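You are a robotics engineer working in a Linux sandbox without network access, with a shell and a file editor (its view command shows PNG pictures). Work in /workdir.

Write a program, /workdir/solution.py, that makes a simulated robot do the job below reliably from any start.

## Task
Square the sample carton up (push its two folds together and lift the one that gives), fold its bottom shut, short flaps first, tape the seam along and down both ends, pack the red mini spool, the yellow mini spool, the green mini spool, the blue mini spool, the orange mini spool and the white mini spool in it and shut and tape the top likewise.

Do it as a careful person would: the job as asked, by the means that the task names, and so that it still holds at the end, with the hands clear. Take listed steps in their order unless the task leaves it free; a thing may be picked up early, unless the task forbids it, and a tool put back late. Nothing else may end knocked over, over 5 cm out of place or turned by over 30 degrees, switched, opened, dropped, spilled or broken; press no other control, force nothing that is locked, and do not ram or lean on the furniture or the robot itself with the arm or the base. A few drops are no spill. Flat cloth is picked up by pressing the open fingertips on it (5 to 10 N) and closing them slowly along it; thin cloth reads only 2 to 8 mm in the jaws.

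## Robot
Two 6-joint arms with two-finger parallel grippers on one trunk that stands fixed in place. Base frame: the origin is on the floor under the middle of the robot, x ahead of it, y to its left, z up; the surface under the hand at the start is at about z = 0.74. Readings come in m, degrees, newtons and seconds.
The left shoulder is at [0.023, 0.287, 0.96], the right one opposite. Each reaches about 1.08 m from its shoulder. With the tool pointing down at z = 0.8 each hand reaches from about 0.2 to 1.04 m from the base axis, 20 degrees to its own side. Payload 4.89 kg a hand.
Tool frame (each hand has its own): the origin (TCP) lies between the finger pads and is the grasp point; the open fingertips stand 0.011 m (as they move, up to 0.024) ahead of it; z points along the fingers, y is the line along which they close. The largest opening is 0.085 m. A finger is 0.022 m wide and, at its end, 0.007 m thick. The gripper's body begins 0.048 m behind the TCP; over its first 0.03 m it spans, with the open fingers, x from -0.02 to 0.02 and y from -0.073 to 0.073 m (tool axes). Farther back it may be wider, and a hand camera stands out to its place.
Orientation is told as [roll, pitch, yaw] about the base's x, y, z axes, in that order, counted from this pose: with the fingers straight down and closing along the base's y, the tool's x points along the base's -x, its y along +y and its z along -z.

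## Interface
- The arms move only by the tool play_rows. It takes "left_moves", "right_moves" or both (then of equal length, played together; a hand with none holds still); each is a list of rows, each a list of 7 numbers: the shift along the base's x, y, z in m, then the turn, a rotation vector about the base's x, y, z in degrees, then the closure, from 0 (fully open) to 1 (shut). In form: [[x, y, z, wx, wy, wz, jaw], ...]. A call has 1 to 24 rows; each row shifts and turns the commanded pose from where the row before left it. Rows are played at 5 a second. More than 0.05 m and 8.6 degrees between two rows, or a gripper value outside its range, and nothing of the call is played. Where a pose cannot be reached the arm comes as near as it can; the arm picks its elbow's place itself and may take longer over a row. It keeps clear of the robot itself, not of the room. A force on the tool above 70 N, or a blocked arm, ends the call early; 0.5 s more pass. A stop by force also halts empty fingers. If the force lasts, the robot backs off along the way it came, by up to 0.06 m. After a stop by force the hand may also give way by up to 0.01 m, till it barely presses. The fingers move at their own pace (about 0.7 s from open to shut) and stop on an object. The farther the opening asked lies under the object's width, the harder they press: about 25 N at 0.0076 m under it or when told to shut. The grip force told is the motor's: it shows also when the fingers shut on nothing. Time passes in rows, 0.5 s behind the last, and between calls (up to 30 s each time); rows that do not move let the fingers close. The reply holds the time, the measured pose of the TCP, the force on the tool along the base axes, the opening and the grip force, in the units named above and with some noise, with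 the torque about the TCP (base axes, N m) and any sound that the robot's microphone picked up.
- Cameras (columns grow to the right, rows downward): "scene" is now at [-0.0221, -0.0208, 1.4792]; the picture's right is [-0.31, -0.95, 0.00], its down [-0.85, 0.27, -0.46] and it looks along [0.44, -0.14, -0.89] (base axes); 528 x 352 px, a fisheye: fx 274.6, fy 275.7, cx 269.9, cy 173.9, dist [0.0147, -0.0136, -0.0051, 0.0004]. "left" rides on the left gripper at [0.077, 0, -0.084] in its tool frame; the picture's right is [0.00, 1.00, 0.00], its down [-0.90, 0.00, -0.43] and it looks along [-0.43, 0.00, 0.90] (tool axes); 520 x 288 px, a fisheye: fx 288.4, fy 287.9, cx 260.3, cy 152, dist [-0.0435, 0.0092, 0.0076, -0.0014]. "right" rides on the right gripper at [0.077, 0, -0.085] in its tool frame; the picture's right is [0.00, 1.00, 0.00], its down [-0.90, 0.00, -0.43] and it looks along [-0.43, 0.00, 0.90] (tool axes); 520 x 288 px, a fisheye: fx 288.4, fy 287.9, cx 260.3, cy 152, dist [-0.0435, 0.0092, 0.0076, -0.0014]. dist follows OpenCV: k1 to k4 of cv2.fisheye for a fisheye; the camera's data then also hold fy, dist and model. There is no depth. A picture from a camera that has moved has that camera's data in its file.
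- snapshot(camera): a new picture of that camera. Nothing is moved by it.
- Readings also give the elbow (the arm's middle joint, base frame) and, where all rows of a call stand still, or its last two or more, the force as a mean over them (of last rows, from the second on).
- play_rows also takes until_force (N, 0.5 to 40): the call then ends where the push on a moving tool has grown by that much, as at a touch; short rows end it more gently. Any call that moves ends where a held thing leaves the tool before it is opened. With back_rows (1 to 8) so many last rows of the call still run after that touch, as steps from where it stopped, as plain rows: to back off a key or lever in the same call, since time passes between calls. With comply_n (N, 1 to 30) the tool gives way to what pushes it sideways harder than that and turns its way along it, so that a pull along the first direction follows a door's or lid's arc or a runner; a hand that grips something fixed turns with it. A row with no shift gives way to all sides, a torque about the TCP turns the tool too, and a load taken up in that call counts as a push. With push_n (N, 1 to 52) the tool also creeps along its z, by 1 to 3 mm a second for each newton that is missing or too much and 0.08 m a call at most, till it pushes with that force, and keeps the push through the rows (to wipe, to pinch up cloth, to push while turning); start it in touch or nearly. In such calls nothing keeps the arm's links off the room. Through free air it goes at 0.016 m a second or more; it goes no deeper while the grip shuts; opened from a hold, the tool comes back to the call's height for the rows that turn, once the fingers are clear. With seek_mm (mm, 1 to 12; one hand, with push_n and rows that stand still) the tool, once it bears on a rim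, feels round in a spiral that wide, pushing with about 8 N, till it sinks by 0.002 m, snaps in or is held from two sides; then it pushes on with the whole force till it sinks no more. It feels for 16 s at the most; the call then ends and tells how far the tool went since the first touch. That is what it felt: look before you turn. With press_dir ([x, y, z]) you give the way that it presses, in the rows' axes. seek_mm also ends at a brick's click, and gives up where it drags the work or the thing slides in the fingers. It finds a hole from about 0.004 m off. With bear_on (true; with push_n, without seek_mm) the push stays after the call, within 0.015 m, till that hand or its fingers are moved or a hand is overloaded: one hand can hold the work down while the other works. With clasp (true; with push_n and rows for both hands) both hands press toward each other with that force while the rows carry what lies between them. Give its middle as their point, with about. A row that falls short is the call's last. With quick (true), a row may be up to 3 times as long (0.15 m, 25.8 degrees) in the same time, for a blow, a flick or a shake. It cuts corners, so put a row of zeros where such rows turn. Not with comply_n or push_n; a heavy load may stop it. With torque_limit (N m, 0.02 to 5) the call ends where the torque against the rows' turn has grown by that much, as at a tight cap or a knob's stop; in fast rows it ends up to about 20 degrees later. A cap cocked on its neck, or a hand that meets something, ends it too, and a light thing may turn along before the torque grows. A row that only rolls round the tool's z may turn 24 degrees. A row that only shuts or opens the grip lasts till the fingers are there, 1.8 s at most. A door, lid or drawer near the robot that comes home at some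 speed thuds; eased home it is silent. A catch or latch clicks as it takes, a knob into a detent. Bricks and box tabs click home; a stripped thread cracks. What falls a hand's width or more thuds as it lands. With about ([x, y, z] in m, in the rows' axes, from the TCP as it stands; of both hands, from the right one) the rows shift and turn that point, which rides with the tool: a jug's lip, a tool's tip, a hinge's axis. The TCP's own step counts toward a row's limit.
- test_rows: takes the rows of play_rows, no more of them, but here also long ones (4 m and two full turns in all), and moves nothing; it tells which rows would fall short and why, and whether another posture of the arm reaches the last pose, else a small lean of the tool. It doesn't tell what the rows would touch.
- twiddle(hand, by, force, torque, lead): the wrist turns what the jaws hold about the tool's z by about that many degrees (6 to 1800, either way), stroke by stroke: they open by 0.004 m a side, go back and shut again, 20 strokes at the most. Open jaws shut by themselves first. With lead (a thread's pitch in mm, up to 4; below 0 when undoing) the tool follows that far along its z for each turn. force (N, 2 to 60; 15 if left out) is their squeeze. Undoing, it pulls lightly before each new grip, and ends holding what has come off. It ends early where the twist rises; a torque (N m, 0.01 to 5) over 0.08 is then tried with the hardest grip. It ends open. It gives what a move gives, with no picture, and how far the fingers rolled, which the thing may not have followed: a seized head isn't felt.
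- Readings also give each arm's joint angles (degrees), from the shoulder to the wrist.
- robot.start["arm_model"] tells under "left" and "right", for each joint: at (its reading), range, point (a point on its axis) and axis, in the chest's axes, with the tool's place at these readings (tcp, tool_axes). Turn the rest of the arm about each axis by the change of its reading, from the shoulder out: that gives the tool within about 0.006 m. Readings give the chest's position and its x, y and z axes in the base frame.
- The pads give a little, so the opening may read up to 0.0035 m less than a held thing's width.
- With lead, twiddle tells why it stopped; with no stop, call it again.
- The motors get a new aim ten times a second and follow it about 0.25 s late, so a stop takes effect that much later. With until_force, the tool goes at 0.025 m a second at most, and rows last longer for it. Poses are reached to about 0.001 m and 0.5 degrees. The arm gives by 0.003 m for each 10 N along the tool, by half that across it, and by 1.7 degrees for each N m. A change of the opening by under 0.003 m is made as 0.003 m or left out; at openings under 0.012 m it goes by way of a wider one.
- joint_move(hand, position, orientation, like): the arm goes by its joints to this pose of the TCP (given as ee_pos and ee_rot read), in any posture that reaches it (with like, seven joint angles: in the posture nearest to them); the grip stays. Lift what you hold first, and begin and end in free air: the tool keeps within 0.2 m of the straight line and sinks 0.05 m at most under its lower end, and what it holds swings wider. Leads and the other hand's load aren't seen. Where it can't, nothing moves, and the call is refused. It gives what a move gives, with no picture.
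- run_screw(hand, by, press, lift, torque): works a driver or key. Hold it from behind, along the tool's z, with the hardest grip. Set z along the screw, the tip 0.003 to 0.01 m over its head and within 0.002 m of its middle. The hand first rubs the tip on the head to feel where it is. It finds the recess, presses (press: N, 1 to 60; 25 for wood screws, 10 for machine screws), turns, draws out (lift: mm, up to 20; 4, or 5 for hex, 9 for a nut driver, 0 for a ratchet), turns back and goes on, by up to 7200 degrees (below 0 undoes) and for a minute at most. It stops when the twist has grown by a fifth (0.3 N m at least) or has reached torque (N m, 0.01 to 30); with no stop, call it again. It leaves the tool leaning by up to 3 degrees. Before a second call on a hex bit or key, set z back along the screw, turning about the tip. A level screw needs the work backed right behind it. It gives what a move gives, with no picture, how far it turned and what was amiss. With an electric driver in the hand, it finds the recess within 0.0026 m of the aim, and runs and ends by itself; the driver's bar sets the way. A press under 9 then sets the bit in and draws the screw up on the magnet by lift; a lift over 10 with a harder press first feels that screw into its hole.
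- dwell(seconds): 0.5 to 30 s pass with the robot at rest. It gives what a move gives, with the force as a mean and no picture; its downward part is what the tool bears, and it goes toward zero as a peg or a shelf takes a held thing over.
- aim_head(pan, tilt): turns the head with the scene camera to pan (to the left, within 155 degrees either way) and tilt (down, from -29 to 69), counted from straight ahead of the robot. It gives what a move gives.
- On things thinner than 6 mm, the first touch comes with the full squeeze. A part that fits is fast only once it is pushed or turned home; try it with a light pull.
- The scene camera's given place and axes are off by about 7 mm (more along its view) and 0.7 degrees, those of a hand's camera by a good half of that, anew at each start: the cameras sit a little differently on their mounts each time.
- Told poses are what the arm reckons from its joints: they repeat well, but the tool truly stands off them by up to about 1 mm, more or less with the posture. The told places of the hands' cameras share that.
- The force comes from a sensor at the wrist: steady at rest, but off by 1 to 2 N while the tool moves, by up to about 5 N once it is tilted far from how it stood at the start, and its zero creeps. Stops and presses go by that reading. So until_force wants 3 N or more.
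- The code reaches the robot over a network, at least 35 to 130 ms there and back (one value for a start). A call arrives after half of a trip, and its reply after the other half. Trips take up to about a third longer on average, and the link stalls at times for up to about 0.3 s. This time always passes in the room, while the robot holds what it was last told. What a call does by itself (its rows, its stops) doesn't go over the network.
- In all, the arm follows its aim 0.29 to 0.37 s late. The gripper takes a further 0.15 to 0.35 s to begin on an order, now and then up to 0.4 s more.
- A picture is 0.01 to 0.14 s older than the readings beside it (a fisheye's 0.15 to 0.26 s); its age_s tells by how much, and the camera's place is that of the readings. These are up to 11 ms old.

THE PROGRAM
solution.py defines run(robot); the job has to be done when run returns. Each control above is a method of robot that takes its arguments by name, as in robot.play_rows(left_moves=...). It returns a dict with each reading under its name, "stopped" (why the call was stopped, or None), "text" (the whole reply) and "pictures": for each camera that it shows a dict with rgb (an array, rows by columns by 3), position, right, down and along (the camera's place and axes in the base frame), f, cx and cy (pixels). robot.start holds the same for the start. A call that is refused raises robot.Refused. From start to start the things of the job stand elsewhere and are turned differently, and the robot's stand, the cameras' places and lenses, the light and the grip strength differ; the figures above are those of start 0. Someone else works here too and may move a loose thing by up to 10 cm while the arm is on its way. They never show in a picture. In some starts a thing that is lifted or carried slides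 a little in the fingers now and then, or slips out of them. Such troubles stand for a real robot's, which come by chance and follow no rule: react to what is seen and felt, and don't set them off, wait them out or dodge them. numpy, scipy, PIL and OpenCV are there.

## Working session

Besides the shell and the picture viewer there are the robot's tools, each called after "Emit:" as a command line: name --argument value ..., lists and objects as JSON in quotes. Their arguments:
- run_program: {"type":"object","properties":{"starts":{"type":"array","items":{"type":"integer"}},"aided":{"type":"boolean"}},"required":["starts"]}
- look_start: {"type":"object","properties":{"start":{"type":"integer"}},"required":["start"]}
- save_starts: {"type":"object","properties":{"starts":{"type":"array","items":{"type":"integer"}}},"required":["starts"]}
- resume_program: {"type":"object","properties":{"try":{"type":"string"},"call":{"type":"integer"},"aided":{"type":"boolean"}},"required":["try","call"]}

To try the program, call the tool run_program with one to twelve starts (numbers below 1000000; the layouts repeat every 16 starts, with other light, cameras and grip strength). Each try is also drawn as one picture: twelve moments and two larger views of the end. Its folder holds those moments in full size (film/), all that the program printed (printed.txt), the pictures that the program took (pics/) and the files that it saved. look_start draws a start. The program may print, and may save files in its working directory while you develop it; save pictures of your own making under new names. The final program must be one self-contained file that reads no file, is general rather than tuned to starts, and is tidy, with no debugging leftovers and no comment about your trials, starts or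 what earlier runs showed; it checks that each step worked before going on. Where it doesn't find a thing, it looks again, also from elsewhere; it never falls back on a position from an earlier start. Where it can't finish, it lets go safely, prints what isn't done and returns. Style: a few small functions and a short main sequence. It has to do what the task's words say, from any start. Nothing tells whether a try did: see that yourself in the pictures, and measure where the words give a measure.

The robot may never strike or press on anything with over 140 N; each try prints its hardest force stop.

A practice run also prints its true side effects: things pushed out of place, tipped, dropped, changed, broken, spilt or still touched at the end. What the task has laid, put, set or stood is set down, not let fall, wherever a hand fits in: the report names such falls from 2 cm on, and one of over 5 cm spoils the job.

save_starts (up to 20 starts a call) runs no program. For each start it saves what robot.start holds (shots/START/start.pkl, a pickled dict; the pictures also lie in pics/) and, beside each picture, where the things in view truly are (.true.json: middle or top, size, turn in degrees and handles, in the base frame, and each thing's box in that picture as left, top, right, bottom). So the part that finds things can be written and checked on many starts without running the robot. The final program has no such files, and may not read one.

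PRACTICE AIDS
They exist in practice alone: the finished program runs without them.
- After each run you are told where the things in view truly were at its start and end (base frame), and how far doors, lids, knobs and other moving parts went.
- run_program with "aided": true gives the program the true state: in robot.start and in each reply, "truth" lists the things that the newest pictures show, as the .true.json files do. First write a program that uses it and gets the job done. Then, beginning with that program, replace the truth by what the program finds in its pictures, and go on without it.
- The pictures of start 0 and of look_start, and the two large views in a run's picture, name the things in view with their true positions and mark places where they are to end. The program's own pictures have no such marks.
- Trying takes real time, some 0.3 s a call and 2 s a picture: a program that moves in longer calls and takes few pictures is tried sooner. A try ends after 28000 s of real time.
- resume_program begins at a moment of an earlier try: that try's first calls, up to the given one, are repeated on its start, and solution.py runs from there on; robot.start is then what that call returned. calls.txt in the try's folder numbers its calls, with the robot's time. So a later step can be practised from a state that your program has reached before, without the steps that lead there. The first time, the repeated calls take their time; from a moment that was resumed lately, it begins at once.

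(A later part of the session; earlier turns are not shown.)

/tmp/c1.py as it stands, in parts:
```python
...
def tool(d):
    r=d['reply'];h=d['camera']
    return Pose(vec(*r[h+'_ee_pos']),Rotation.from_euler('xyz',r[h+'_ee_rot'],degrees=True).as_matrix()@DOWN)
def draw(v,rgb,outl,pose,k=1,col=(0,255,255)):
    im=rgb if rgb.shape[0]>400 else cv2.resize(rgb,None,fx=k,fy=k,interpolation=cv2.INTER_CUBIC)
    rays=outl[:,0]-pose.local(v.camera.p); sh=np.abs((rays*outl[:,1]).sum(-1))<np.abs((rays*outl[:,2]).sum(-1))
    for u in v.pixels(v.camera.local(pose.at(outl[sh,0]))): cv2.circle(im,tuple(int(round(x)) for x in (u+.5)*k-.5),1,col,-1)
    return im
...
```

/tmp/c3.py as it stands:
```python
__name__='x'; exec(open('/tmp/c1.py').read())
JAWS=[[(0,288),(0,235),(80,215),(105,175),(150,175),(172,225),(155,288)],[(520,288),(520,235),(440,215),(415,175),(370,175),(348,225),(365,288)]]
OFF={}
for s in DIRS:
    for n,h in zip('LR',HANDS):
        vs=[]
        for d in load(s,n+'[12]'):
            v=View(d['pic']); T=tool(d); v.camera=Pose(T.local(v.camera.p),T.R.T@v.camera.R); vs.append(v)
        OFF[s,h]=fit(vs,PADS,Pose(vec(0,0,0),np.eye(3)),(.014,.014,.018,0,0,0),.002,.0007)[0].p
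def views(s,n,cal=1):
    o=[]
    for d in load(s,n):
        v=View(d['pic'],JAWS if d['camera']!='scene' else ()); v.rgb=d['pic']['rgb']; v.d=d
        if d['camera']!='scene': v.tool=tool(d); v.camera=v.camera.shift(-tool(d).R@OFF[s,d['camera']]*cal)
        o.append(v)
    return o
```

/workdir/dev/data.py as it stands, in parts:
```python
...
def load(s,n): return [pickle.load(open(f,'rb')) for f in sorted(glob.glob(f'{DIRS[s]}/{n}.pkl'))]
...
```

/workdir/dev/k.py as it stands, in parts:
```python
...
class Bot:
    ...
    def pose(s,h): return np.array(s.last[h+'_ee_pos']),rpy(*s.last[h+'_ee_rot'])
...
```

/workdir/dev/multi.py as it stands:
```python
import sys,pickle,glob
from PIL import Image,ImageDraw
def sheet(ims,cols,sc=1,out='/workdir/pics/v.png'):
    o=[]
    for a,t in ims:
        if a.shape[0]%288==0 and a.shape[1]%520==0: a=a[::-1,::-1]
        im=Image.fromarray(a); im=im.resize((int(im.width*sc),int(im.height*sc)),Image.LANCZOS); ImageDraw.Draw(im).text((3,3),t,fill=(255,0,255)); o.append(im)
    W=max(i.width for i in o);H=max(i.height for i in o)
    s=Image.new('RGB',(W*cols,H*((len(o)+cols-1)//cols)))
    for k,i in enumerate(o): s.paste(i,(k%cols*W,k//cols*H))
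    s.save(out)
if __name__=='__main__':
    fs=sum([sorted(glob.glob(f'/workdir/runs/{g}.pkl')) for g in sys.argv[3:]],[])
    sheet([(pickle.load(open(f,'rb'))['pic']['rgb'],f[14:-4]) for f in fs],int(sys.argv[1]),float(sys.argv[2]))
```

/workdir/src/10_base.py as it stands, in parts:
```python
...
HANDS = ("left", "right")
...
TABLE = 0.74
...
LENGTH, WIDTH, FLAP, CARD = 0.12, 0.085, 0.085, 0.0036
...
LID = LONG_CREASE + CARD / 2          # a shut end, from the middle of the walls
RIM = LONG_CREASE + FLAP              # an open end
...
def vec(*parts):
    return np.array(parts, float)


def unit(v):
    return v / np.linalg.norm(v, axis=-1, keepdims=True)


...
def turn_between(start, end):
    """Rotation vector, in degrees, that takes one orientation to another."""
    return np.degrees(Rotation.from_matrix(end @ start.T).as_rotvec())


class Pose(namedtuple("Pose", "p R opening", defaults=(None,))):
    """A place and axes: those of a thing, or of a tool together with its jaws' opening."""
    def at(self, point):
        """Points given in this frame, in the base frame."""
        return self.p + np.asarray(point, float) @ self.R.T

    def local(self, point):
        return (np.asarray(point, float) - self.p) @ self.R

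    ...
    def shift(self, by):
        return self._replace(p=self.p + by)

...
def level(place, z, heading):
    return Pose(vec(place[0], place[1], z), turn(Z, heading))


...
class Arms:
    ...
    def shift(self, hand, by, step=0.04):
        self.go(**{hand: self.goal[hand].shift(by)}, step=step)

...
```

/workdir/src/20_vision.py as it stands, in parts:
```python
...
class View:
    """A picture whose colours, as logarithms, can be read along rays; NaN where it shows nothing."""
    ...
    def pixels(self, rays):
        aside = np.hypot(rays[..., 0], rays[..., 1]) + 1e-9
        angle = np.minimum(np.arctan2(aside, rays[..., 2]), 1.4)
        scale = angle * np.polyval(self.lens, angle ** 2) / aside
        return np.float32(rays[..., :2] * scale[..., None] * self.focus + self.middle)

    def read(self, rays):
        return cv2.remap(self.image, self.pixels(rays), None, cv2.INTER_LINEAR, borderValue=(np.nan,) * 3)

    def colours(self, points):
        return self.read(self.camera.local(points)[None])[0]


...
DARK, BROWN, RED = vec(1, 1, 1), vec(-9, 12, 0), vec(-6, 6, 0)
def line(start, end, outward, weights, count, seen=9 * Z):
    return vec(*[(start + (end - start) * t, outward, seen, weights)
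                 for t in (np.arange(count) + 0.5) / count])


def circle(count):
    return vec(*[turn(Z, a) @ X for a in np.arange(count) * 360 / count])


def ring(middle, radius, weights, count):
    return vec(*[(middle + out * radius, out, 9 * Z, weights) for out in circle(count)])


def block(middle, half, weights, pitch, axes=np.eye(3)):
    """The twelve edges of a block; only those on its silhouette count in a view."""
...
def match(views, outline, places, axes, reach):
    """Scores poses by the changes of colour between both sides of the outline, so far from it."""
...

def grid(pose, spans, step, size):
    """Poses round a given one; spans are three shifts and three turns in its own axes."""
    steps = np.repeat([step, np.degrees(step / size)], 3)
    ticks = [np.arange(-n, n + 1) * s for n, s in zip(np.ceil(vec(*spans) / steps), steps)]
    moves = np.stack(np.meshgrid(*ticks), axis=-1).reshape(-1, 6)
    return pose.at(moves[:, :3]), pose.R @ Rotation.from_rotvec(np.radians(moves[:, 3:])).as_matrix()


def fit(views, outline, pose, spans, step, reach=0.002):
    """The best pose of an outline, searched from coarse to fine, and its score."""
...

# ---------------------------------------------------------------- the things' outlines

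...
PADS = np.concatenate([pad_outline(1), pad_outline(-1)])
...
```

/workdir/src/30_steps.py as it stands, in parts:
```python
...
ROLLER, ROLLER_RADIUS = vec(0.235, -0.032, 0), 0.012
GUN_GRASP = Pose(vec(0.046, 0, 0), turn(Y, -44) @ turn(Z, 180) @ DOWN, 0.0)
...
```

View /workdir/pics/v.png

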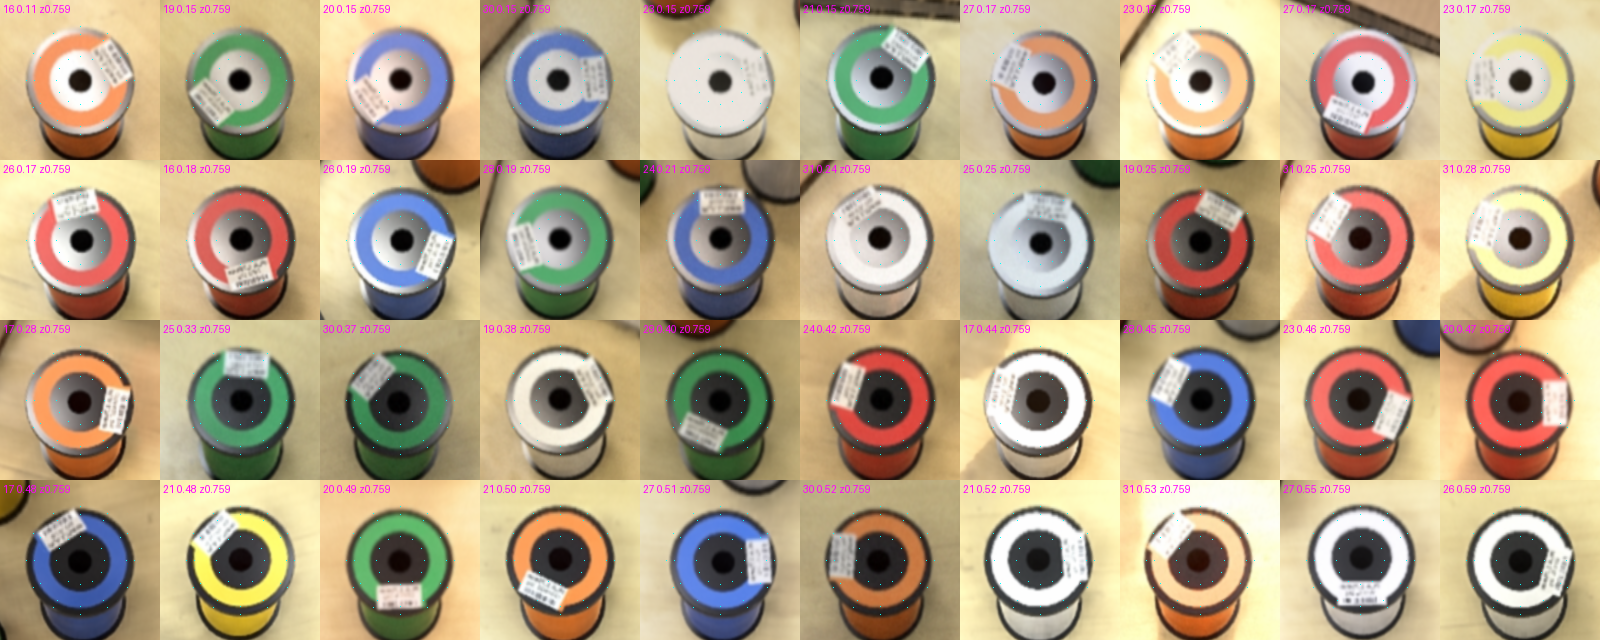

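```bash
cd /workdir
cat > /tmp/c6.py <<'EOF'
exec(open('/tmp/c3.py').read())
import time
foot=vec(*[(out*.027-Z*.038,unit(out-Z),unit(out+Z),DARK) for out in circle(10)])
A=np.concatenate([ring(0*Z,.027,DARK,12),ring(0*Z,.0225,-DARK,10),ring(0*Z,.0135,DARK,10),foot])
B=np.concatenate([ring(0*Z,.027,DARK,12),ring(0*Z,.006,DARK,10),foot])
C=np.concatenate([ring(0*Z,.027,DARK,16),ring(0*Z,.0225,-DARK/2,6),ring(0*Z,.0135,DARK/2,6),ring(0*Z,.006,DARK,8),foot])
for s,L in LAY.items():
    vs=views(s,'[LR]?'); t0=time.time()
    pl,ax=grid(level((.8,0),.778,0),(.33,.45,0,0,0,0),.003,1)
    out=f'{s}'
    for O in ((A,B),(C,)):
        sc=np.max([match(vs[:2],o,pl,ax,.0025) for o in O],0)
        d=np.linalg.norm(pl[:,None,:2]-L['spools'][None,:,:2],axis=2)
        f=np.where(d.min(1)>.05,sc,0)
        out+=f" | {np.sort([sc[d[:,i]<.012].max() for i in range(6)]).round(2)} err {max(d[np.where(d[:,i]<.05,sc,0).argmax(),i] for i in range(6)):.3f} false {f.max():.2f} {pl[f.argmax()][:2].round(2)}"
    print(out,round(time.time()-t0,1))
for O in ((A,B),(C,)):
  E=[]
  for s,L in LAY.items():
    for v in views(s,'C?'):
        t=min(L['spools'],key=lambda p:np.linalg.norm(p[:2]-v.tool.p[:2]))
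        p,sc=max((fit([v],o,level(t,.778,0),(.03,.03,0,0,0,0),.002,.0015) for o in O),key=lambda r:r[1]); E.append([*((p.p-vec(*t[:2],.778))@v.tool.R)[:2]*1000,sc])
  E=np.array(E); print(E.mean(0).round(2),E.std(0).round(2),E.min(0).round(2),E.max(0).round(2))
EOF
time python3 /tmp/c6.py
```

```text
16 | [0.38 0.41 0.43 0.46 0.47 0.49] err 0.006 false 0.24 [0.6  0.18] | [0.3  0.34 0.35 0.39 0.4  0.41] err 0.004 false 0.16 [0.59 0.16] 3.1
17 | [0.4  0.43 0.44 0.44 0.46 0.53] err 0.008 false 0.23 [0.6  0.29] | [0.35 0.35 0.36 0.36 0.37 0.44] err 0.008 false 0.16 [0.6  0.29] 2.9
18 | [0.38 0.39 0.4  0.44 0.46 0.51] err 0.005 false 0.24 [ 0.61 -0.1 ] | [0.28 0.3  0.34 0.37 0.42 0.43] err 0.007 false 0.18 [0.54 0.2 ] 3.1
19 | [0.37 0.37 0.44 0.44 0.47 0.47] err 0.004 false 0.27 [0.87 0.36] | [0.28 0.29 0.35 0.39 0.41 0.41] err 0.004 false 0.18 [0.85 0.32] 2.9
20 | [0.34 0.39 0.41 0.43 0.44 0.46] err 0.004 false 0.24 [0.87 0.36] | [0.25 0.3  0.36 0.37 0.38 0.4 ] err 0.005 false 0.14 [0.85 0.32] 3.1
21 | [0.41 0.46 0.49 0.5  0.51 0.55] err 0.005 false 0.27 [1.12 0.29] | [0.33 0.38 0.41 0.43 0.47 0.48] err 0.005 false 0.18 [1.11 0.29] 3.0
22 | [0.26 0.42 0.42 0.43 0.46 0.5 ] err 0.006 false 0.23 [1.11 0.21] | [0.16 0.33 0.34 0.34 0.38 0.44] err 0.009 false 0.16 [ 0.56 -0.43] 3.1
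23 | [0.34 0.36 0.37 0.44 0.45 0.51] err 0.005 false 0.25 [0.6  0.25] | [0.26 0.28 0.31 0.38 0.39 0.43] err 0.005 false 0.15 [0.6  0.22] 2.9
24 | [0.34 0.38 0.39 0.44 0.46 0.5 ] err 0.001 false 0.28 [ 0.52 -0.34] | [0.26 0.31 0.33 0.36 0.39 0.42] err 0.002 false 0.18 [ 0.52 -0.34] 3.1
25 | [0.4  0.41 0.41 0.42 0.45 0.5 ] err 0.003 false 0.22 [0.54 0.18] | [0.31 0.35 0.35 0.35 0.4  0.42] err 0.003 false 0.15 [0.55 0.18] 3.1
26 | [0.39 0.43 0.49 0.5  0.52 0.56] err 0.003 false 0.24 [1.06 0.21] | [0.33 0.37 0.42 0.44 0.47 0.51] err 0.003 false 0.16 [0.47 0.24] 3.1
27 | [0.39 0.4  0.43 0.44 0.47 0.49] err 0.002 false 0.24 [0.6  0.26] | [0.32 0.32 0.34 0.39 0.39 0.44] err 0.002 false 0.16 [0.6  0.25] 3.2
28 | [0.32 0.37 0.4  0.41 0.41 0.45] err 0.003 false 0.25 [ 0.53 -0.32] | [0.25 0.29 0.35 0.35 0.35 0.37] err 0.003 false 0.18 [ 0.54 -0.44] 3.2
29 | [0.3  0.37 0.38 0.39 0.41 0.44] err 0.004 false 0.23 [ 0.53 -0.32] | [0.22 0.3  0.31 0.33 0.33 0.38] err 0.004 false 0.16 [ 0.54 -0.32] 3.1
30 | [0.38 0.39 0.4  0.43 0.47 0.49] err 0.006 false 0.23 [0.59 0.25] | [0.32 0.33 0.34 0.35 0.4  0.41] err 0.006 false 0.15 [0.6  0.29] 3.1
31 | [0.47 0.47 0.48 0.49 0.5  0.54] err 0.005 false 0.31 [0.87 0.35] | [0.39 0.39 0.41 0.42 0.42 0.48] err 0.005 false 0.17 [0.87 0.35] 3.1
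[ 0.53 -0.21  0.59] [0.74 0.69 0.09] [-0.74 -1.81  0.37] [2.54 1.97 0.72]
[ 0.5  -0.04  0.48] [0.93 0.65 0.12] [-1.96 -1.37  0.22] [3.64 1.85 0.63]
real	0m55.955s
user	0m56.147s
sys	0m0.741s
```

```bash
cd /workdir && cat > /tmp/c7.py <<'EOF'
exec(open('/tmp/c3.py').read())
import time
WOOD=vec(-3,1,0)
TOP=np.concatenate([line(0*X,-1.2*Y,-X,WOOD,30),line(0*X,.5*X,Y,WOOD,15)])
TB={}
for s,L in LAY.items():
    vs=views(s,'[LR]?'); t0=time.time()
    T,sc=fit(vs,TOP,level((.57,.3),TABLE,0),(.16,.25,0,0,0,10),.025); TB[s]=tuple(T)
    f,fs=fit(vs,FLAT,T.shift(vec(.22,-.5,0)),(.15,.3,0,0,0,50),.02)
    g,gs=fit(vs[2:],GUN,T.shift(vec(.15,-.9,.029)),(.18,.25,0,0,0,60),.012)
    lf=L['leaflet']
    print(s,T.p[:2].round(3),round(T.heading,1),round(sc,2),'flat',T.local(L['flat'].p)[:2].round(2),round(L['flat'].heading),(L['flat'].local(f.p)[:2]*1000).round(),round(fs,2),'gun',T.local(L['gun'].p)[:2].round(2),round(L['gun'].heading),(L['gun'].local(g.p)[:2]*1000).round(),round(gs,2),'leaf',T.local(lf['centre'])[:2].round(2),round(lf['yaw']),round(time.time()-t0,1))
print(lf); pickle.dump(TB,open('/workdir/dev/tables.pk','wb'))
print(set.union(*[L['names'] for L in LAY.values()]))
EOF
time python3 /tmp/c7.py
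```

```text
16 [0.634 0.228] -0.2 0.42 flat [ 0.23 -0.54] -10 [-0. -4.] 0.32 gun [ 0.19 -0.97] 18 [-5. -2.] 0.36 leaf [ 0.56 -0.31] -85 4.4
17 [0.629 0.379] 0.1 0.39 flat [ 0.14 -0.52] 10 [ -6. -84.] 0.26 gun [ 0.12 -0.87] -4 [-4. -1.] 0.51 leaf [ 0.52 -0.26] -105 4.1Traceback (most recent call last):
  File "/tmp/c7.py", line 12, in <module>
    print(s,T.p[:2].round(3),round(T.heading,1),round(sc,2),'flat',T.local(L['flat'].p)[:2].round(2),round(L['flat'].heading),(L['flat'].local(f.p)[:2]*1000).round(),round(fs,2),'gun',T.local(L['gun'].p)[:2].round(2),round(L['gun'].heading),(L['gun'].local(g.p)[:2]*1000).round(),round(gs,2),'leaf',T.local(lf['centre'])[:2].round(2),round(lf['yaw']),round(time.time()-t0,1))
                                                                                                                                                                                                                                                                                                                   ~~^^^^^^^^^^
TypeError: 'NoneType' object is not subscriptable

real	0m17.290s
user	0m15.289s
sys	0m2.144s
```

```bash
cd /workdir && python3 - <<'EOF'
s=open('src/20_vision.py').read()
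a=s.index('def grid('); b=s.index('# ---------------------------------------------------------------- the things')
s=s[:a]+'''def lattice(counts):
    ticks = [np.arange(-n, n + 1) for n in np.ceil(counts)]
    return np.stack(np.meshgrid(*ticks), axis=-1).reshape(-1, len(ticks))


def fit(views, outline, pose, spans, step, reach=0.002):
    """The best pose of an outline and its score, searched from coarse to fine.

    spans are the three shifts and three turns, in the given pose's axes, that are searched."""
    size = np.linalg.norm(outline[:, 0, :2], axis=1).max()
    units = np.repeat([1, np.degrees(1 / size)], 3)
    cells = lattice(spans / units / step)
    while True:
        moves = cells * units * step
        places = pose.at(moves[:, :3])
        axes = pose.R @ Rotation.from_rotvec(np.radians(moves[:, 3:])).as_matrix()
        scores = match(views, outline, places, axes, max(step, reach))
        best = np.argsort(-scores)[:60]
        if step < reach / 4:
            return Pose(places[best[0]], axes[best[0]]), scores[best[0]]
        cells = np.unique((2 * cells[best, None] + lattice(np.sign(spans))).reshape(-1, 6), axis=0)
        step /= 2


'''+s[b:]
open('src/20_vision.py','w').write(s)
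EOF
sed -i "s/lf=L\['leaflet'\]/lf=L['leaflet'] or dict(centre=T.p,yaw=0)/; s/(.15,.3,0,0,0,50),.02/(.15,.3,0,0,0,50),.016/" /tmp/c7.py; time python3 /tmp/c7.py
```

```text
16 [0.634 0.228] -0.2 0.42 flat [ 0.23 -0.54] -10 [-0. -4.] 0.32 gun [ 0.19 -0.97] 18 [-6. -2.] 0.36 leaf [ 0.56 -0.31] -85 6.0
17 [0.629 0.379] 0.1 0.39 flat [ 0.14 -0.52] 10 [-6. -2.] 0.33 gun [ 0.12 -0.87] -4 [-4. -1.] 0.51 leaf [ 0.52 -0.26] -105 6.1
18 [0.581 0.333] 0.1 0.44 flat [ 0.27 -0.53] -31 [-1. -0.] 0.37 gun [ 0.1  -0.98] 10 [-1. -1.] 0.41 leaf [0. 0.] 0 6.0
19 [0.48 0.33] 0.0 0.54 flat [ 0.18 -0.49] 1 [-4. -3.] 0.33 gun [ 0.12 -0.96] 16 [-3. -2.] 0.49 leaf [ 0.58 -0.23] -89 6.2
20 [0.481 0.332] 0.1 0.49 flat [ 0.19 -0.5 ] 0 [-3. -1.] 0.37 gun [ 0.12 -0.95] 5 [-3. -1.] 0.49 leaf [ 0.58 -0.31] -90 6.2
21 [0.481 0.429] 0.1 0.51 flat [ 0.22 -0.52] -32 [ 1. -1.] 0.29 gun [ 0.11 -0.97] 12 [ 1. -0.] 0.54 leaf [ 0.57 -0.37] -92 5.9
22 [0.581 0.431] 0.1 0.39 flat [ 0.29 -0.5 ] -8 [-4.  2.] 0.37 gun [ 0.12 -0.93] -4 [-4.  0.] 0.52 leaf [0. 0.] 0 6.4
23 [0.627 0.33 ] 0.5 0.4 flat [ 0.19 -0.5 ] 0 [-3. -1.] 0.34 gun [ 0.11 -0.94] 5 [ 2. -2.] 0.41 leaf [ 0.58 -0.31] -90 6.7
24 [0.533 0.282] -0.2 0.47 flat [ 0.19 -0.5 ] 0 [ 0. -3.] 0.35 gun [ 0.12 -0.94] 5 [-2. -3.] 0.49 leaf [ 0.58 -0.31] -90 6.9
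25 [0.575 0.28 ] 0.5 0.44 flat [ 0.21 -0.54] 14 [-4. -2.] 0.36 gun [ 0.13 -0.93] -16 [-0. -2.] 0.47 leaf [ 0.57 -0.37] -96 6.9
26 [0.483 0.436] -0.3 0.57 flat [ 0.24 -0.51] 6 [-4.  2.] 0.37 gun [ 0.12 -0.95] 5 [-6.  1.] 0.55 leaf [ 0.58 -0.31] -90 6.9
27 [0.635 0.332] -0.2 0.35 flat [ 0.22 -0.52] -26 [-2.  0.] 0.35 gun [ 0.14 -0.99] 17 [-3.  1.] 0.44 leaf [ 0.57 -0.33] -90 7.0
28 [0.582 0.33 ] 0.3 0.39 flat [ 0.23 -0.52] -22 [ 0. -1.] 0.3 gun [ 0.09 -0.92] -4 [ 3. -2.] 0.48 leaf [ 0.55 -0.3 ] -89 7.1
29 [0.581 0.333] 0.3 0.37 flat [ 0.15 -0.52] 8 [-1.  1.] 0.32 gun [ 0.11 -0.93] 7 [0. 2.] 0.51 leaf [ 0.52 -0.31] -86 7.0
30 [0.631 0.378] 0.2 0.47 flat [ 0.19 -0.49] 0 [-4. -1.] 0.33 gun [ 0.11 -0.94] 5 [-2. -0.] 0.46 leaf [ 0.58 -0.31] -90 7.0
31 [0.482 0.326] -0.2 0.5 flat [ 0.23 -0.48] 1 [-4. -6.] 0.32 gun [ 0.25 -0.93] 24 [-4. -3.] 0.46 leaf [ 0.59 -0.26] -91 6.7
{'name': 'carton leaflet', 'centre': [1.07, 0.067, 0.873], 'size': [0.42, 0.193, 0.265], 'yaw': -91.0, 'tilt': 0, 'foot_top_z': [0.74, 1.005]}
{'sample carton', 'sample carton right wall', 'sample carton back bottom flap', 'sample carton left bottom flap', 'carton leaflet', 'red tape gun', 'sample carton front top flap', 'sample carton right bottom flap', 'sample carton left wall', 'sample carton left top flap', 'sample carton front bottom flap', 'sample carton right top flap', 'sample carton back top flap', 'sample carton inside', 'sample carton back wall', 'mini spool'}
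real	1m50.210s
user	1m35.654s
sys	0m15.166s
```

```bash
cd /workdir
cat > /tmp/c8.py <<'EOF'
exec(open('/workdir/dev/data.py').read())
TB={s:Pose(*t) for s,t in pickle.load(open('/workdir/dev/tables.pk','rb')).items()}
ims=[]
for s,L in LAY.items():
    T=TB[s]; f=L['flat']; x=np.clip(T.p[0]+.11,.66,.76); w=level((x,np.clip(f.p[1]-.06,-.24,-.06)),TABLE,0); w=level(w.p,TABLE,-45*w.p[1])
    pk=level((x,max(w.p[1],.42-np.sqrt(.86**2-(x-.06)**2))),TABLE,55)
    im=np.full((260,420,3),255,np.uint8)
    px=lambda p:tuple(int(v) for v in(20-T.local(p)[1]*400,230-T.local(p)[0]*400))
    def poly(F,x0,x1,y0,y1,c): cv2.polylines(im,[np.int32([px(F.at((a,b,0))) for a,b in((x0,y0),(x1,y0),(x1,y1),(x0,y1))])],True,c)
    poly(T,0,.7,-1.2,0,(0,0,0)); poly(f,-.136,.136,-.29,.12,(180,120,50)); poly(f,-.13,.03,.12,.185,(255,0,0)); poly(w,-.06,.1,-.27,.27,(255,0,255)); poly(pk,-.089,.089,-.124,.124,(0,150,0))
    g=L['gun']; cv2.circle(im,px(g.at((.13,.027,0))),21,(255,120,0)); poly(g,-.06,.075,-.01,.01,(255,120,0))
    if L['leaflet']: poly(level(L['leaflet']['centre'],TABLE,L['leaflet']['yaw']),-.21,.21,-.096,.096,(90,90,90))
    for p in L['spools']: cv2.circle(im,px(p),11,(0,0,255),-1 if np.hypot(p[0]-.06,p[1]-.42)>.96 else 1)
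    d=np.linalg.norm(L['spools'][:,None]-L['spools'],axis=2)+np.eye(6)
    ims.append((im,f'{s%16} min {d.min():.3f} far {np.hypot(L["spools"][:,0]-.06,L["spools"][:,1]-.42).max():.2f}'))
sheet(ims,4,.95)
EOF
python3 /tmp/c8.py
```

```text
(no output)
```

View /workdir/pics/v.png

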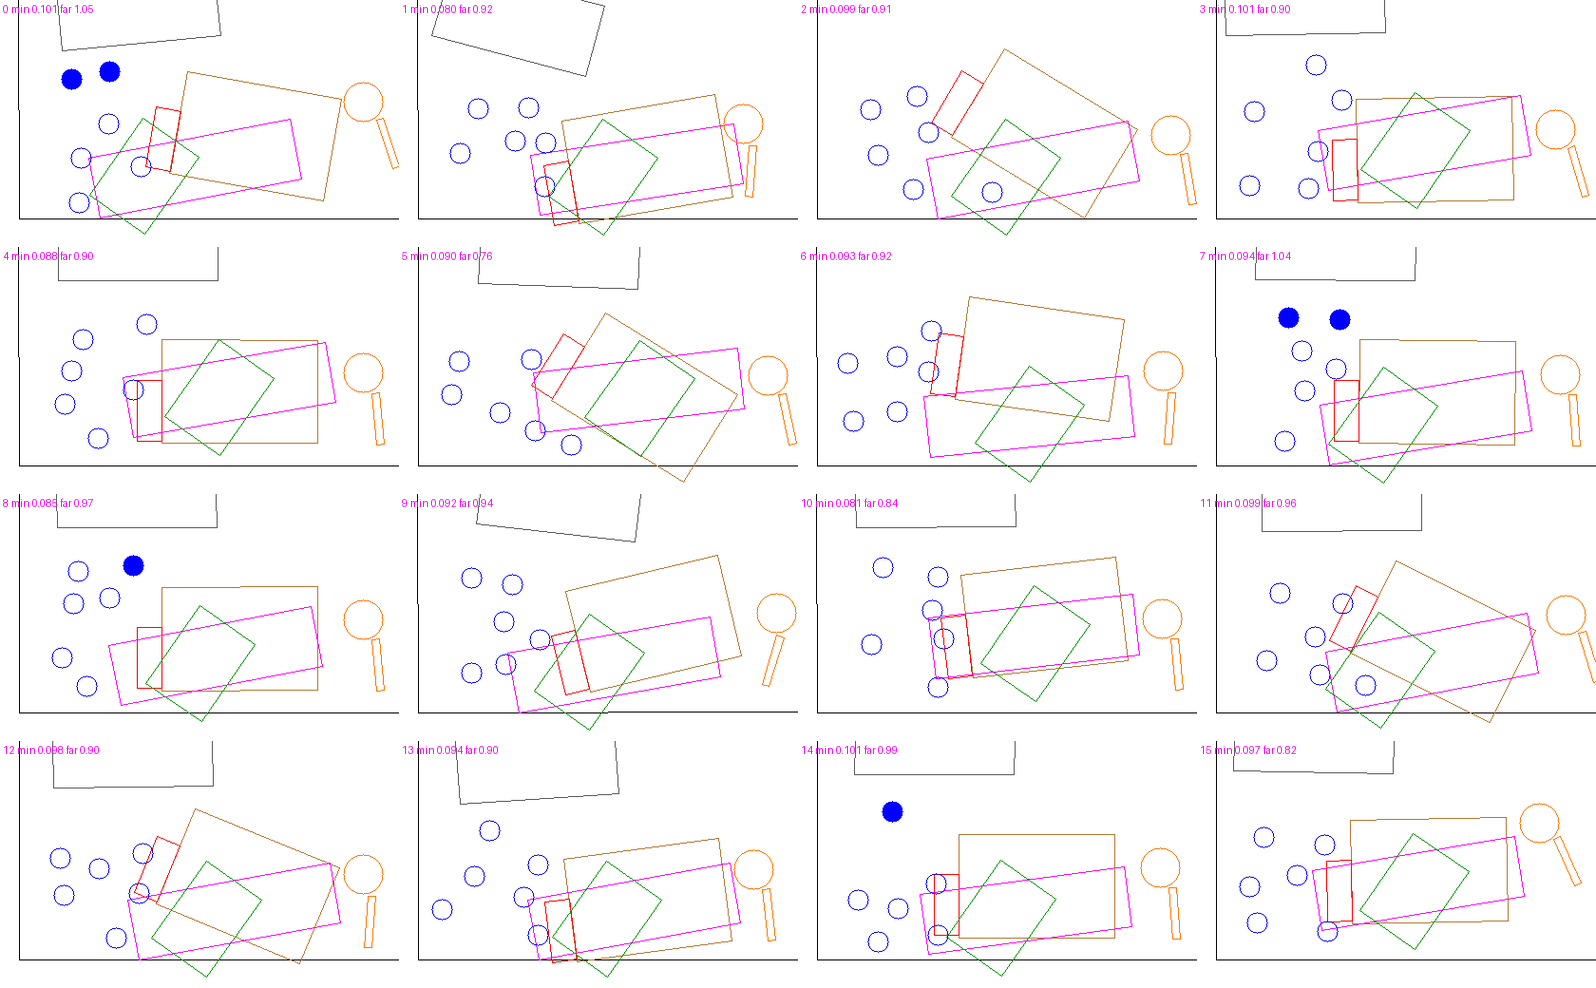

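```bash
cd /workdir
cat > /tmp/c9.py <<'EOF'
exec(open('/tmp/c3.py').read())
from scipy.optimize import linear_sum_assignment
F=[]
for s,L in LAY.items():
    vs=views(s,'L?'); f=[]
    for t in L['spools']:
        c=np.concatenate([v.colours(vec(*t[:2],.778)+circle(12)*.018) for v in vs]); f.append(np.nanmedian(-np.diff(c),axis=0))
    F.append(f)
F=np.array(F); P=vec([.8,0],[.05,.7],[-.6,.3],[-.3,-.4],[.4,.4],[0,0])
for it in range(3):
    G=np.array([f[linear_sum_assignment(((P[:,None]-f)**2).sum(2))[1]] for f in F]); P=G.mean(0)
print(P.round(2).tolist(),G.std(0).round(2).tolist(), np.abs(G-P).max(0).round(2).tolist())
print('nearest wrong',(np.linalg.norm(G[:,:,None]-P,axis=3).argmin(2)!=np.arange(6)).sum())
for f in sorted(glob.glob('/workdir/runs/03[1-8]_*/p0*.pkl')):
    d=pickle.load(open(f,'rb')); print(f[14:],d['camera'],end='; ')
EOF
python3 /tmp/c9.py; python3 dev/multi.py 4 .75 '031*/p0*' '032*/p0*' '036*/p0*'
```

```text
[[0.6299999952316284, 0.05000000074505806], [0.07000000029802322, 0.5299999713897705], [-0.41999998688697815, 0.33000001311302185], [-0.18000000715255737, -0.36000001430511475], [0.3100000023841858, 0.33000001311302185], [0.009999999776482582, 0.019999999552965164]] [[0.10000000149011612, 0.029999999329447746], [0.05000000074505806, 0.15000000596046448], [0.07999999821186066, 0.05000000074505806], [0.05999999865889549, 0.05999999865889549], [0.07999999821186066, 0.05999999865889549], [0.019999999552965164, 0.019999999552965164]] [[0.20000000298023224, 0.07000000029802322], [0.09000000357627869, 0.3199999928474426], [0.15000000596046448, 0.10000000149011612], [0.12999999523162842, 0.12999999523162842], [0.15000000596046448, 0.10999999940395355], [0.05000000074505806, 0.03999999910593033]]
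nearest wrong 2
031_start8/p001_run.pkl right; 031_start8/p002_go.pkl scene; 031_start8/p003_go.pkl scene; 031_start8/p004_go.pkl scene; 031_start8/p005_go.pkl scene; 031_start8/p006_go.pkl scene; 031_start8/p007_go.pkl scene; 031_start8/p008_go.pkl scene; 031_start8/p009_go.pkl scene; 031_start8/p010_go.pkl scene; 031_start8/p011_run.pkl scene; 032_start8/p001_run.pkl right; 032_start8/p002_run.pkl scene; 032_start8/p003_run.pkl left; 032_start8/p004_run.pkl left; 034_start8/p001_run.pkl left; 034_start8/p002_run.pkl left; 034_start8/p003_run.pkl scene; 035_start8/p001_run.pkl left; 035_start8/p002_run.pkl left; 035_start8/p003_run.pkl left; 035_start8/p004_run.pkl left; 036_start8/p001_run.pkl right; 036_start8/p002_run.pkl right; 036_start8/p003_run.pkl right; 036_start8/p004_run.pkl scene; 038_start8/p001_left.pkl left; 038_start8/p002_run.pkl scene; 038_start8/p003_box.pkl scene; 038_start8/p004_left.pkl left; 038_start8/p005_left.pkl left; 
```

View /workdir/pics/v.png

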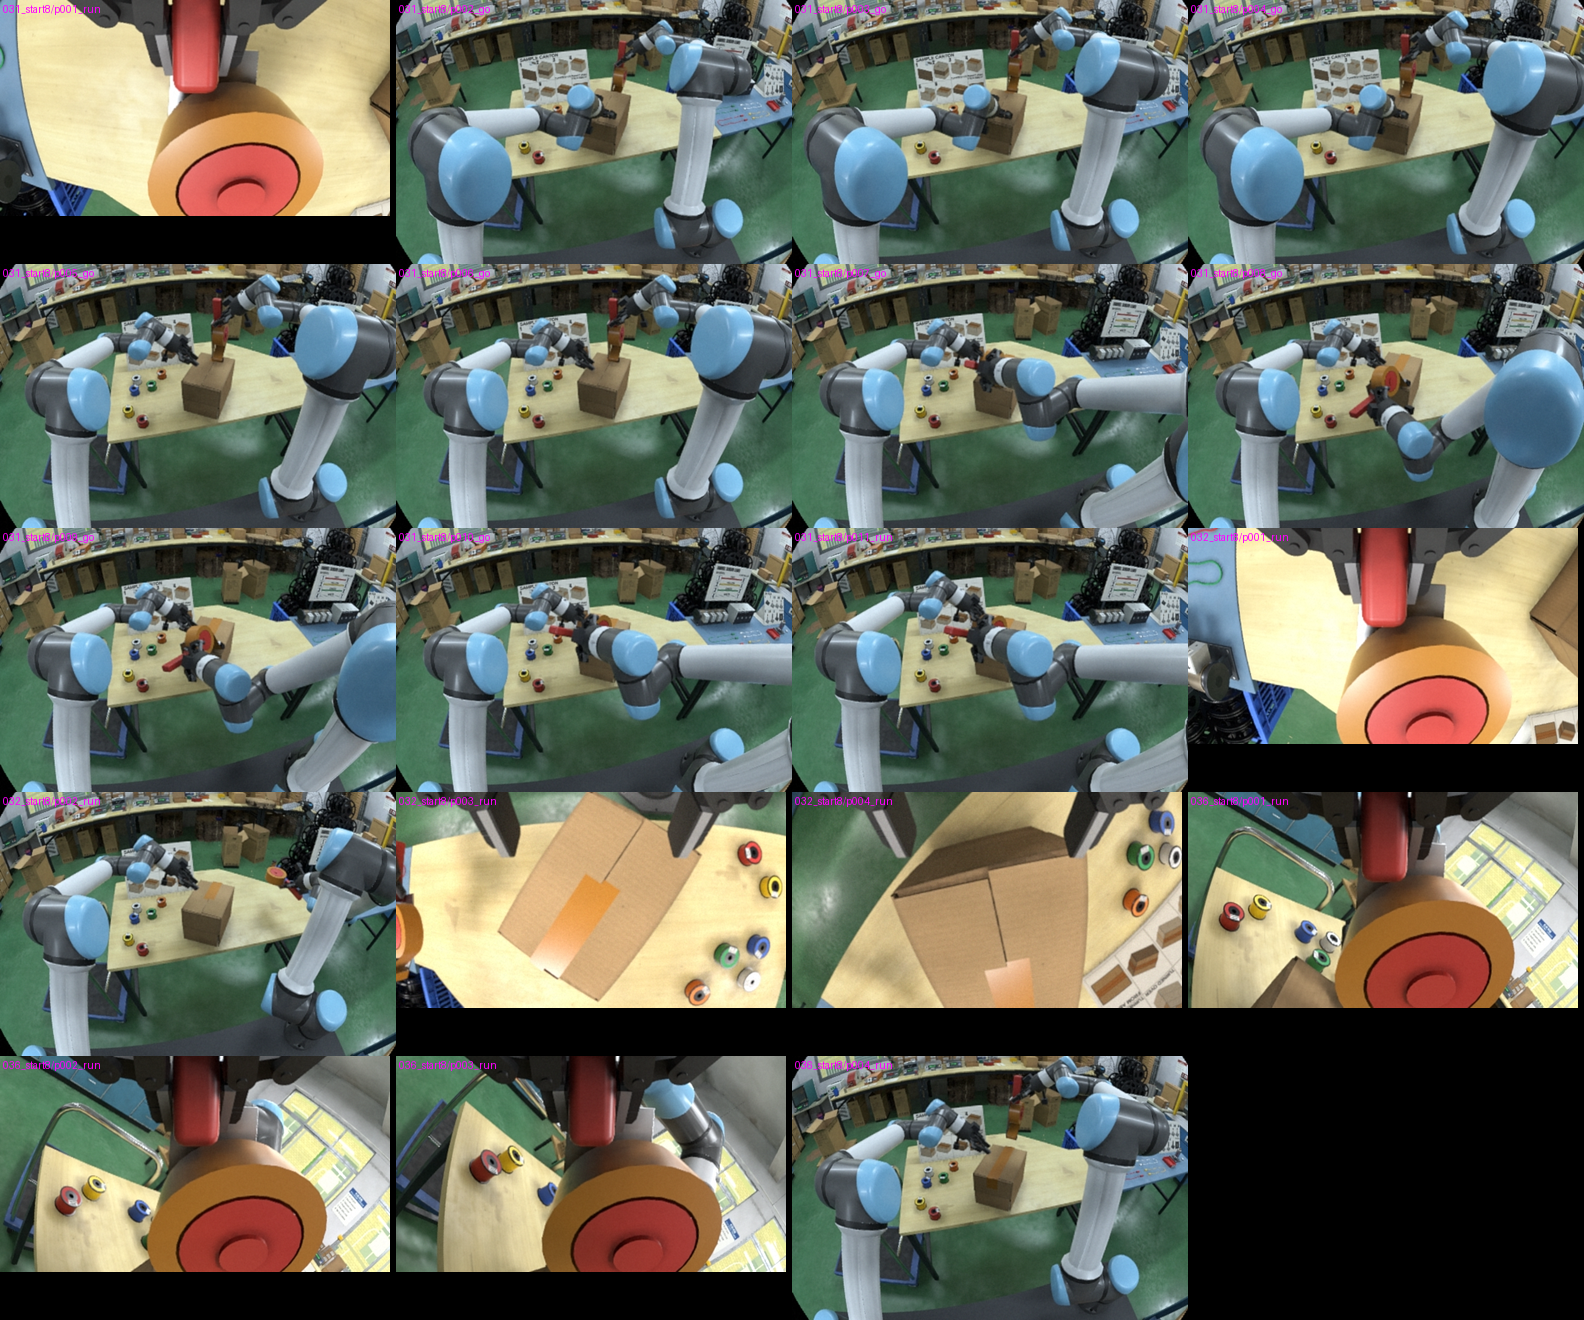

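```bash
cd /workdir && cat > /tmp/d1.py <<'EOF'
exec(open('/tmp/c3.py').read())
st=pickle.load(open('/workdir/shots/8/start.pkl','rb'))
for h in HANDS:
    d=dict(reply=st,camera=h); v=View(st['pictures'][h]); T=tool(d); v.camera=Pose(T.local(v.camera.p),T.R.T@v.camera.R)
    OFF[8,h],sc=fit([v],PADS,Pose(vec(0,0,0),np.eye(3)),(.014,.014,.018,0,0,0),.002,.0007); OFF[8,h]=OFF[8,h].p; print(OFF[8,h],sc)
def V(run,n): DIRS[8]=f'/workdir/runs/{run}_start8'; return views(8,n)[0]
ims=[]
# hub geometry from the lying gun
for r in (.034,.035,.036,.037):
    O=np.concatenate([ring(0*Z,r+.0007,DARK,24),ring(0*Z,r-.0007,-DARK,24)])
    R=[]
    for s,L in LAY.items():
        for v in views(s,'G'):
            p,sc=fit([v],O,Pose(L['gun'].at(HUB),L['gun'].R),(.008,.008,.015,0,0,0),.001,.0007); R.append([*L['gun'].local(p.p),sc])
    print(r,np.mean(R,0),np.std(R,0))
O=np.concatenate([ring(0*Z,.036+.0007,DARK,24),ring(0*Z,.036-.0007,-DARK,24)])
for run,n in(('031','p001*'),('032','p001*'),('036','p001*'),('036','p002*'),('036','p003*')):
    v=V(run,n); v.image=View(v.d['pic']).image
    g0=Pose(v.tool.p,v.tool.R@GUN_GRASP.R.T); G=GUN.copy(); G[:,0]-=GUN_GRASP.p
    p,sc=fit([v],G,g0,(.02,0,.015,0,15,0),.003,.001); print(run,n,g0.local(p.p),turn_between(np.eye(3),g0.R.T@p.R).round(1),round(sc,2),'roller',g0.local(p.at(ROLLER-GUN_GRASP.p)),end=' ')
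    ims.append((draw(v,v.rgb,G,p,2),run))
    q,sc=fit([v],O,Pose(p.at(HUB-GUN_GRASP.p),p.R),(.004,.004,.004,4,6,0),.001,.0007); print('ring',g0.local(q.p),turn_between(np.eye(3),g0.R.T@q.R).round(1),round(sc,2))
def box(lo,hi): return block(Z*(lo+hi)/2,(WIDTH+CARD,LENGTH+CARD,(hi-lo)/2),BROWN,.02)
for run,n in(('038','p001*'),('038','p004*'),('032','p003*')):
    v=V(run,n); T={x['name']:x for x in v.d['truth']}; c=(vec(*T['sample carton']['centre'])+T['sample carton back wall']['centre'])/2 if 'sample carton back wall' in T else vec(.69,-.23,0)
    best=[]
    for lo,hi in((-RIM,LID),(-RIM,RIM),(-LID,LID)):
        p,sc=fit([v],box(lo,hi),level(c+.04,TABLE-lo,50),(.12,.12,0,0,0,25),.012); print(run,n,hi,c,p.p,round(p.heading,1),round(T['sample carton']['yaw'],1),round(sc,2)); best.append((sc,p,lo,hi))
    sc,p,lo,hi=max(best,key=lambda b:b[0]); ims.append((draw(v,v.rgb,box(lo,hi),p,2),run))
sheet(ims,3,.5)
EOF
python3 /tmp/d1.py
```

```text
[ 0.0039 -0.0025 -0.0046] 0.5961007123750282
[ 0.0005 -0.002  -0.0015] 0.6824143816773593
0.034 [0.1236 0.0255 0.0402 0.5676] [0.0011 0.0014 0.0008 0.0516]
0.035 [0.126  0.0262 0.0351 0.5613] [0.0011 0.0013 0.0008 0.0522]
0.036 [0.1283 0.0269 0.03   0.555 ] [0.0012 0.0012 0.0009 0.0527]
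0.037 [0.1306 0.0276 0.0249 0.5484] [0.0012 0.0012 0.0009 0.0534]
031 p001* [ 0.0058  0.     -0.0129] [-0.  -3.4 -0. ] 0.24 roller [ 0.1945 -0.032  -0.0018] ring [0.0843 0.0234 0.0236] [0.8 2.7 0. ] 0.68
032 p001* [0.0002 0.     0.0058] [ 0.  15.6 -0. ] 0.29 roller [ 0.1823 -0.032  -0.0449] ring [0.0894 0.0283 0.014 ] [ 5.8  9.5 -0.8] 0.35
036 p001* [ 0.0036  0.     -0.012 ] [-0.  -6.6  0. ] 0.41 roller [ 0.1913 -0.032   0.0096] ring [0.0816 0.0254 0.0273] [0.4 0.1 0. ] 0.65
036 p002* [-0.      0.     -0.0062] [ 0.  -3.5  0. ] 0.4 roller [ 0.1886 -0.032   0.0055] ring [0.0813 0.0256 0.0275] [0.2 0.2 0. ] 0.64
036 p003* [ 0.0036 -0.     -0.0105] [ 0.  -5.6  0. ] 0.38 roller [ 0.1917 -0.032   0.008 ] ring [0.0818 0.0244 0.0279] [1.  0.4 0. ] 0.64
038 p001* 0.0528 [ 0.6985 -0.238   0.876 ] [ 0.6976 -0.2391  0.876 ] 54.9 -34.0 0.45
038 p001* 0.136 [ 0.6985 -0.238   0.876 ] [ 0.6905 -0.2126  0.876 ] 55.4 -34.0 0.21
038 p001* 0.0528 [ 0.6985 -0.238   0.876 ] [ 0.7514 -0.297   0.7928] 55.2 -34.0 0.21
038 p004* 0.0528 [ 0.679  -0.2275  0.792 ] [ 0.6771 -0.2292  0.876 ] 54.7 145.0 0.42
038 p004* 0.136 [ 0.679  -0.2275  0.792 ] [ 0.5802 -0.1954  0.876 ] 54.2 145.0 0.35
038 p004* 0.0528 [ 0.679  -0.2275  0.792 ] [ 0.6754 -0.2312  0.7928] 53.0 145.0 0.3
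032 p003* 0.0528 [ 0.7015 -0.239   0.876 ] [ 0.7019 -0.2397  0.876 ] 56.5 -34.0 0.48
032 p003* 0.136 [ 0.7015 -0.239   0.876 ] [ 0.6824 -0.1837  0.876 ] 56.6 -34.0 0.25
032 p003* 0.0528 [ 0.7015 -0.239   0.876 ] [ 0.7186 -0.2934  0.7928] 55.9 -34.0 0.26
```

View /workdir/pics/v.png

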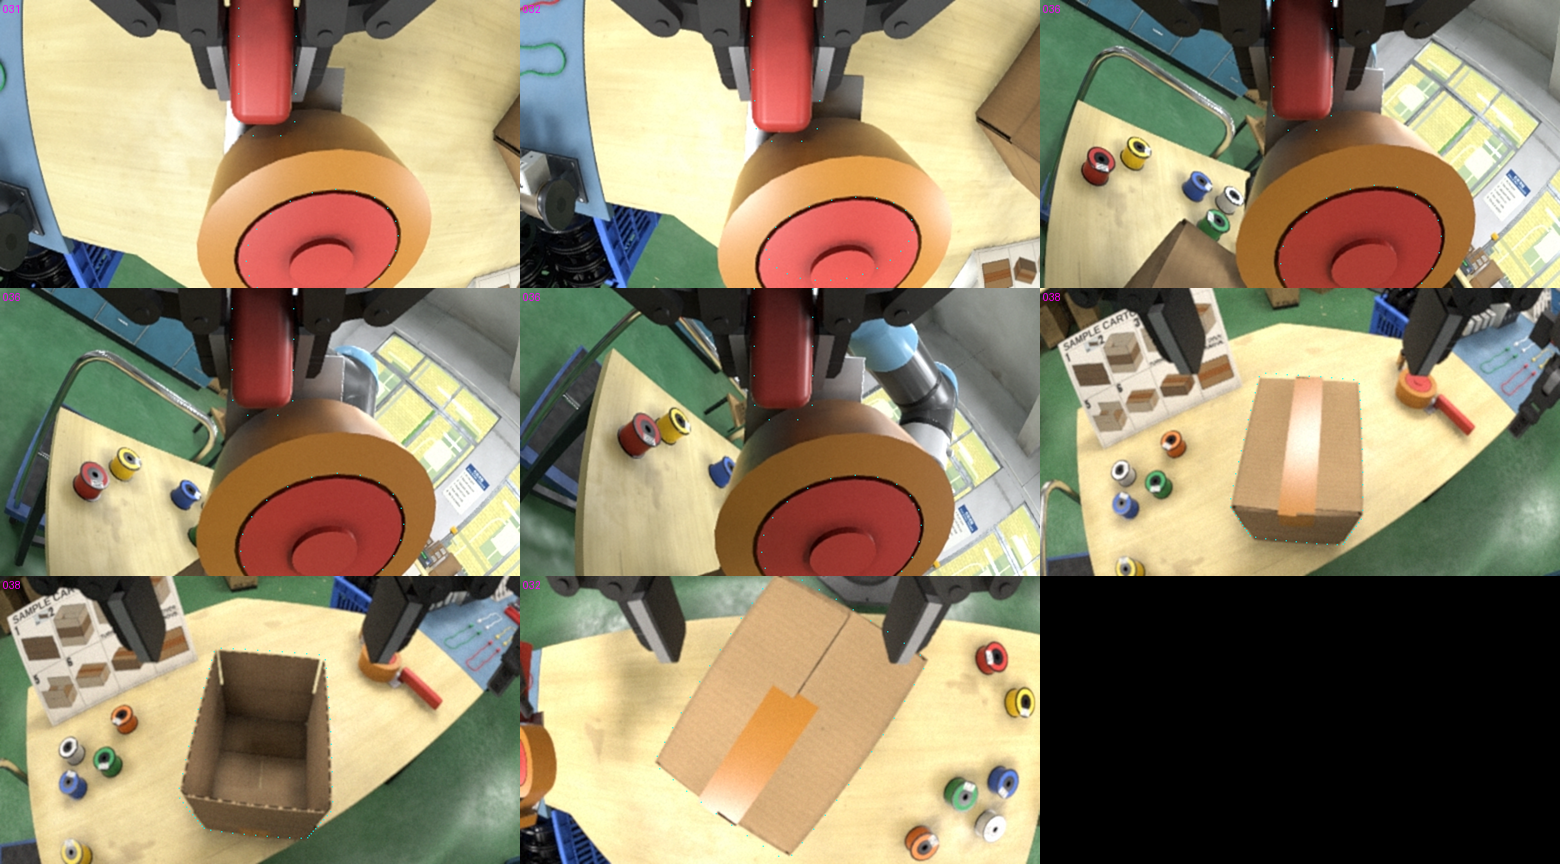

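```bash
cd /workdir
cat > /tmp/d2.py <<'EOF'
exec(open('/tmp/c3.py').read())
L1,L2,S=[views(20,n)[0] for n in('L1','L2','S')]
def tri(*obs):
    r=least_squares(lambda p:np.concatenate([np.float64(v.pixels(v.camera.local(p)))-u for v,u in obs]),vec(.7,.45,.8),diff_step=1e-3); return r.x,r.fun.round()
ro=lambda x,y:vec(519-x,287-y)
print(tri((L2,ro(92,123)),(S,vec(131,161))),tri((L1,ro(47,160)),(S,vec(100,226))))
ims=[]
for s in(16,17,23,27,29,30):
    lf=LAY[s]['leaflet']; F=level(lf['centre'],TABLE,lf['yaw']+90)
    u,w=np.meshgrid(np.linspace(.22,-.22,700),np.linspace(1.02,0,460)); P=F.at(np.stack([-.096+.096*w,u,.265*w],-1))
    v=views(s,'L2' if s%2 else 'S')[0]; v.image=View(v.d['pic']).image
    ims.append((np.nan_to_num(np.exp(v.read(v.camera.local(P)))-30).clip(0,255).astype(np.uint8),str(s)))
DIRS[8]='/workdir/runs/038_start8'; OFF[8,'left']=vec(0,0,0); v=views(8,'p004*')[0]; v.image=View(v.d['pic']).image; lf=LAY[24]['leaflet']; F=level(lf['centre'],TABLE,lf['yaw']+90);P=F.at(np.stack([-.096+.096*w,u,.265*w],-1))
ims[2]=(np.nan_to_num(np.exp(v.read(v.camera.local(P)))-30).clip(0,255).astype(np.uint8),'8')
sheet(ims[1:3],2,1)
EOF
python3 /tmp/d2.py
```

```text
(array([0.8553, 0.3485, 0.8475]), array([-2., -1., -4., -2.])) (array([0.5352, 0.4084, 0.8643]), array([-1., -1., -3., -2.]))
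```

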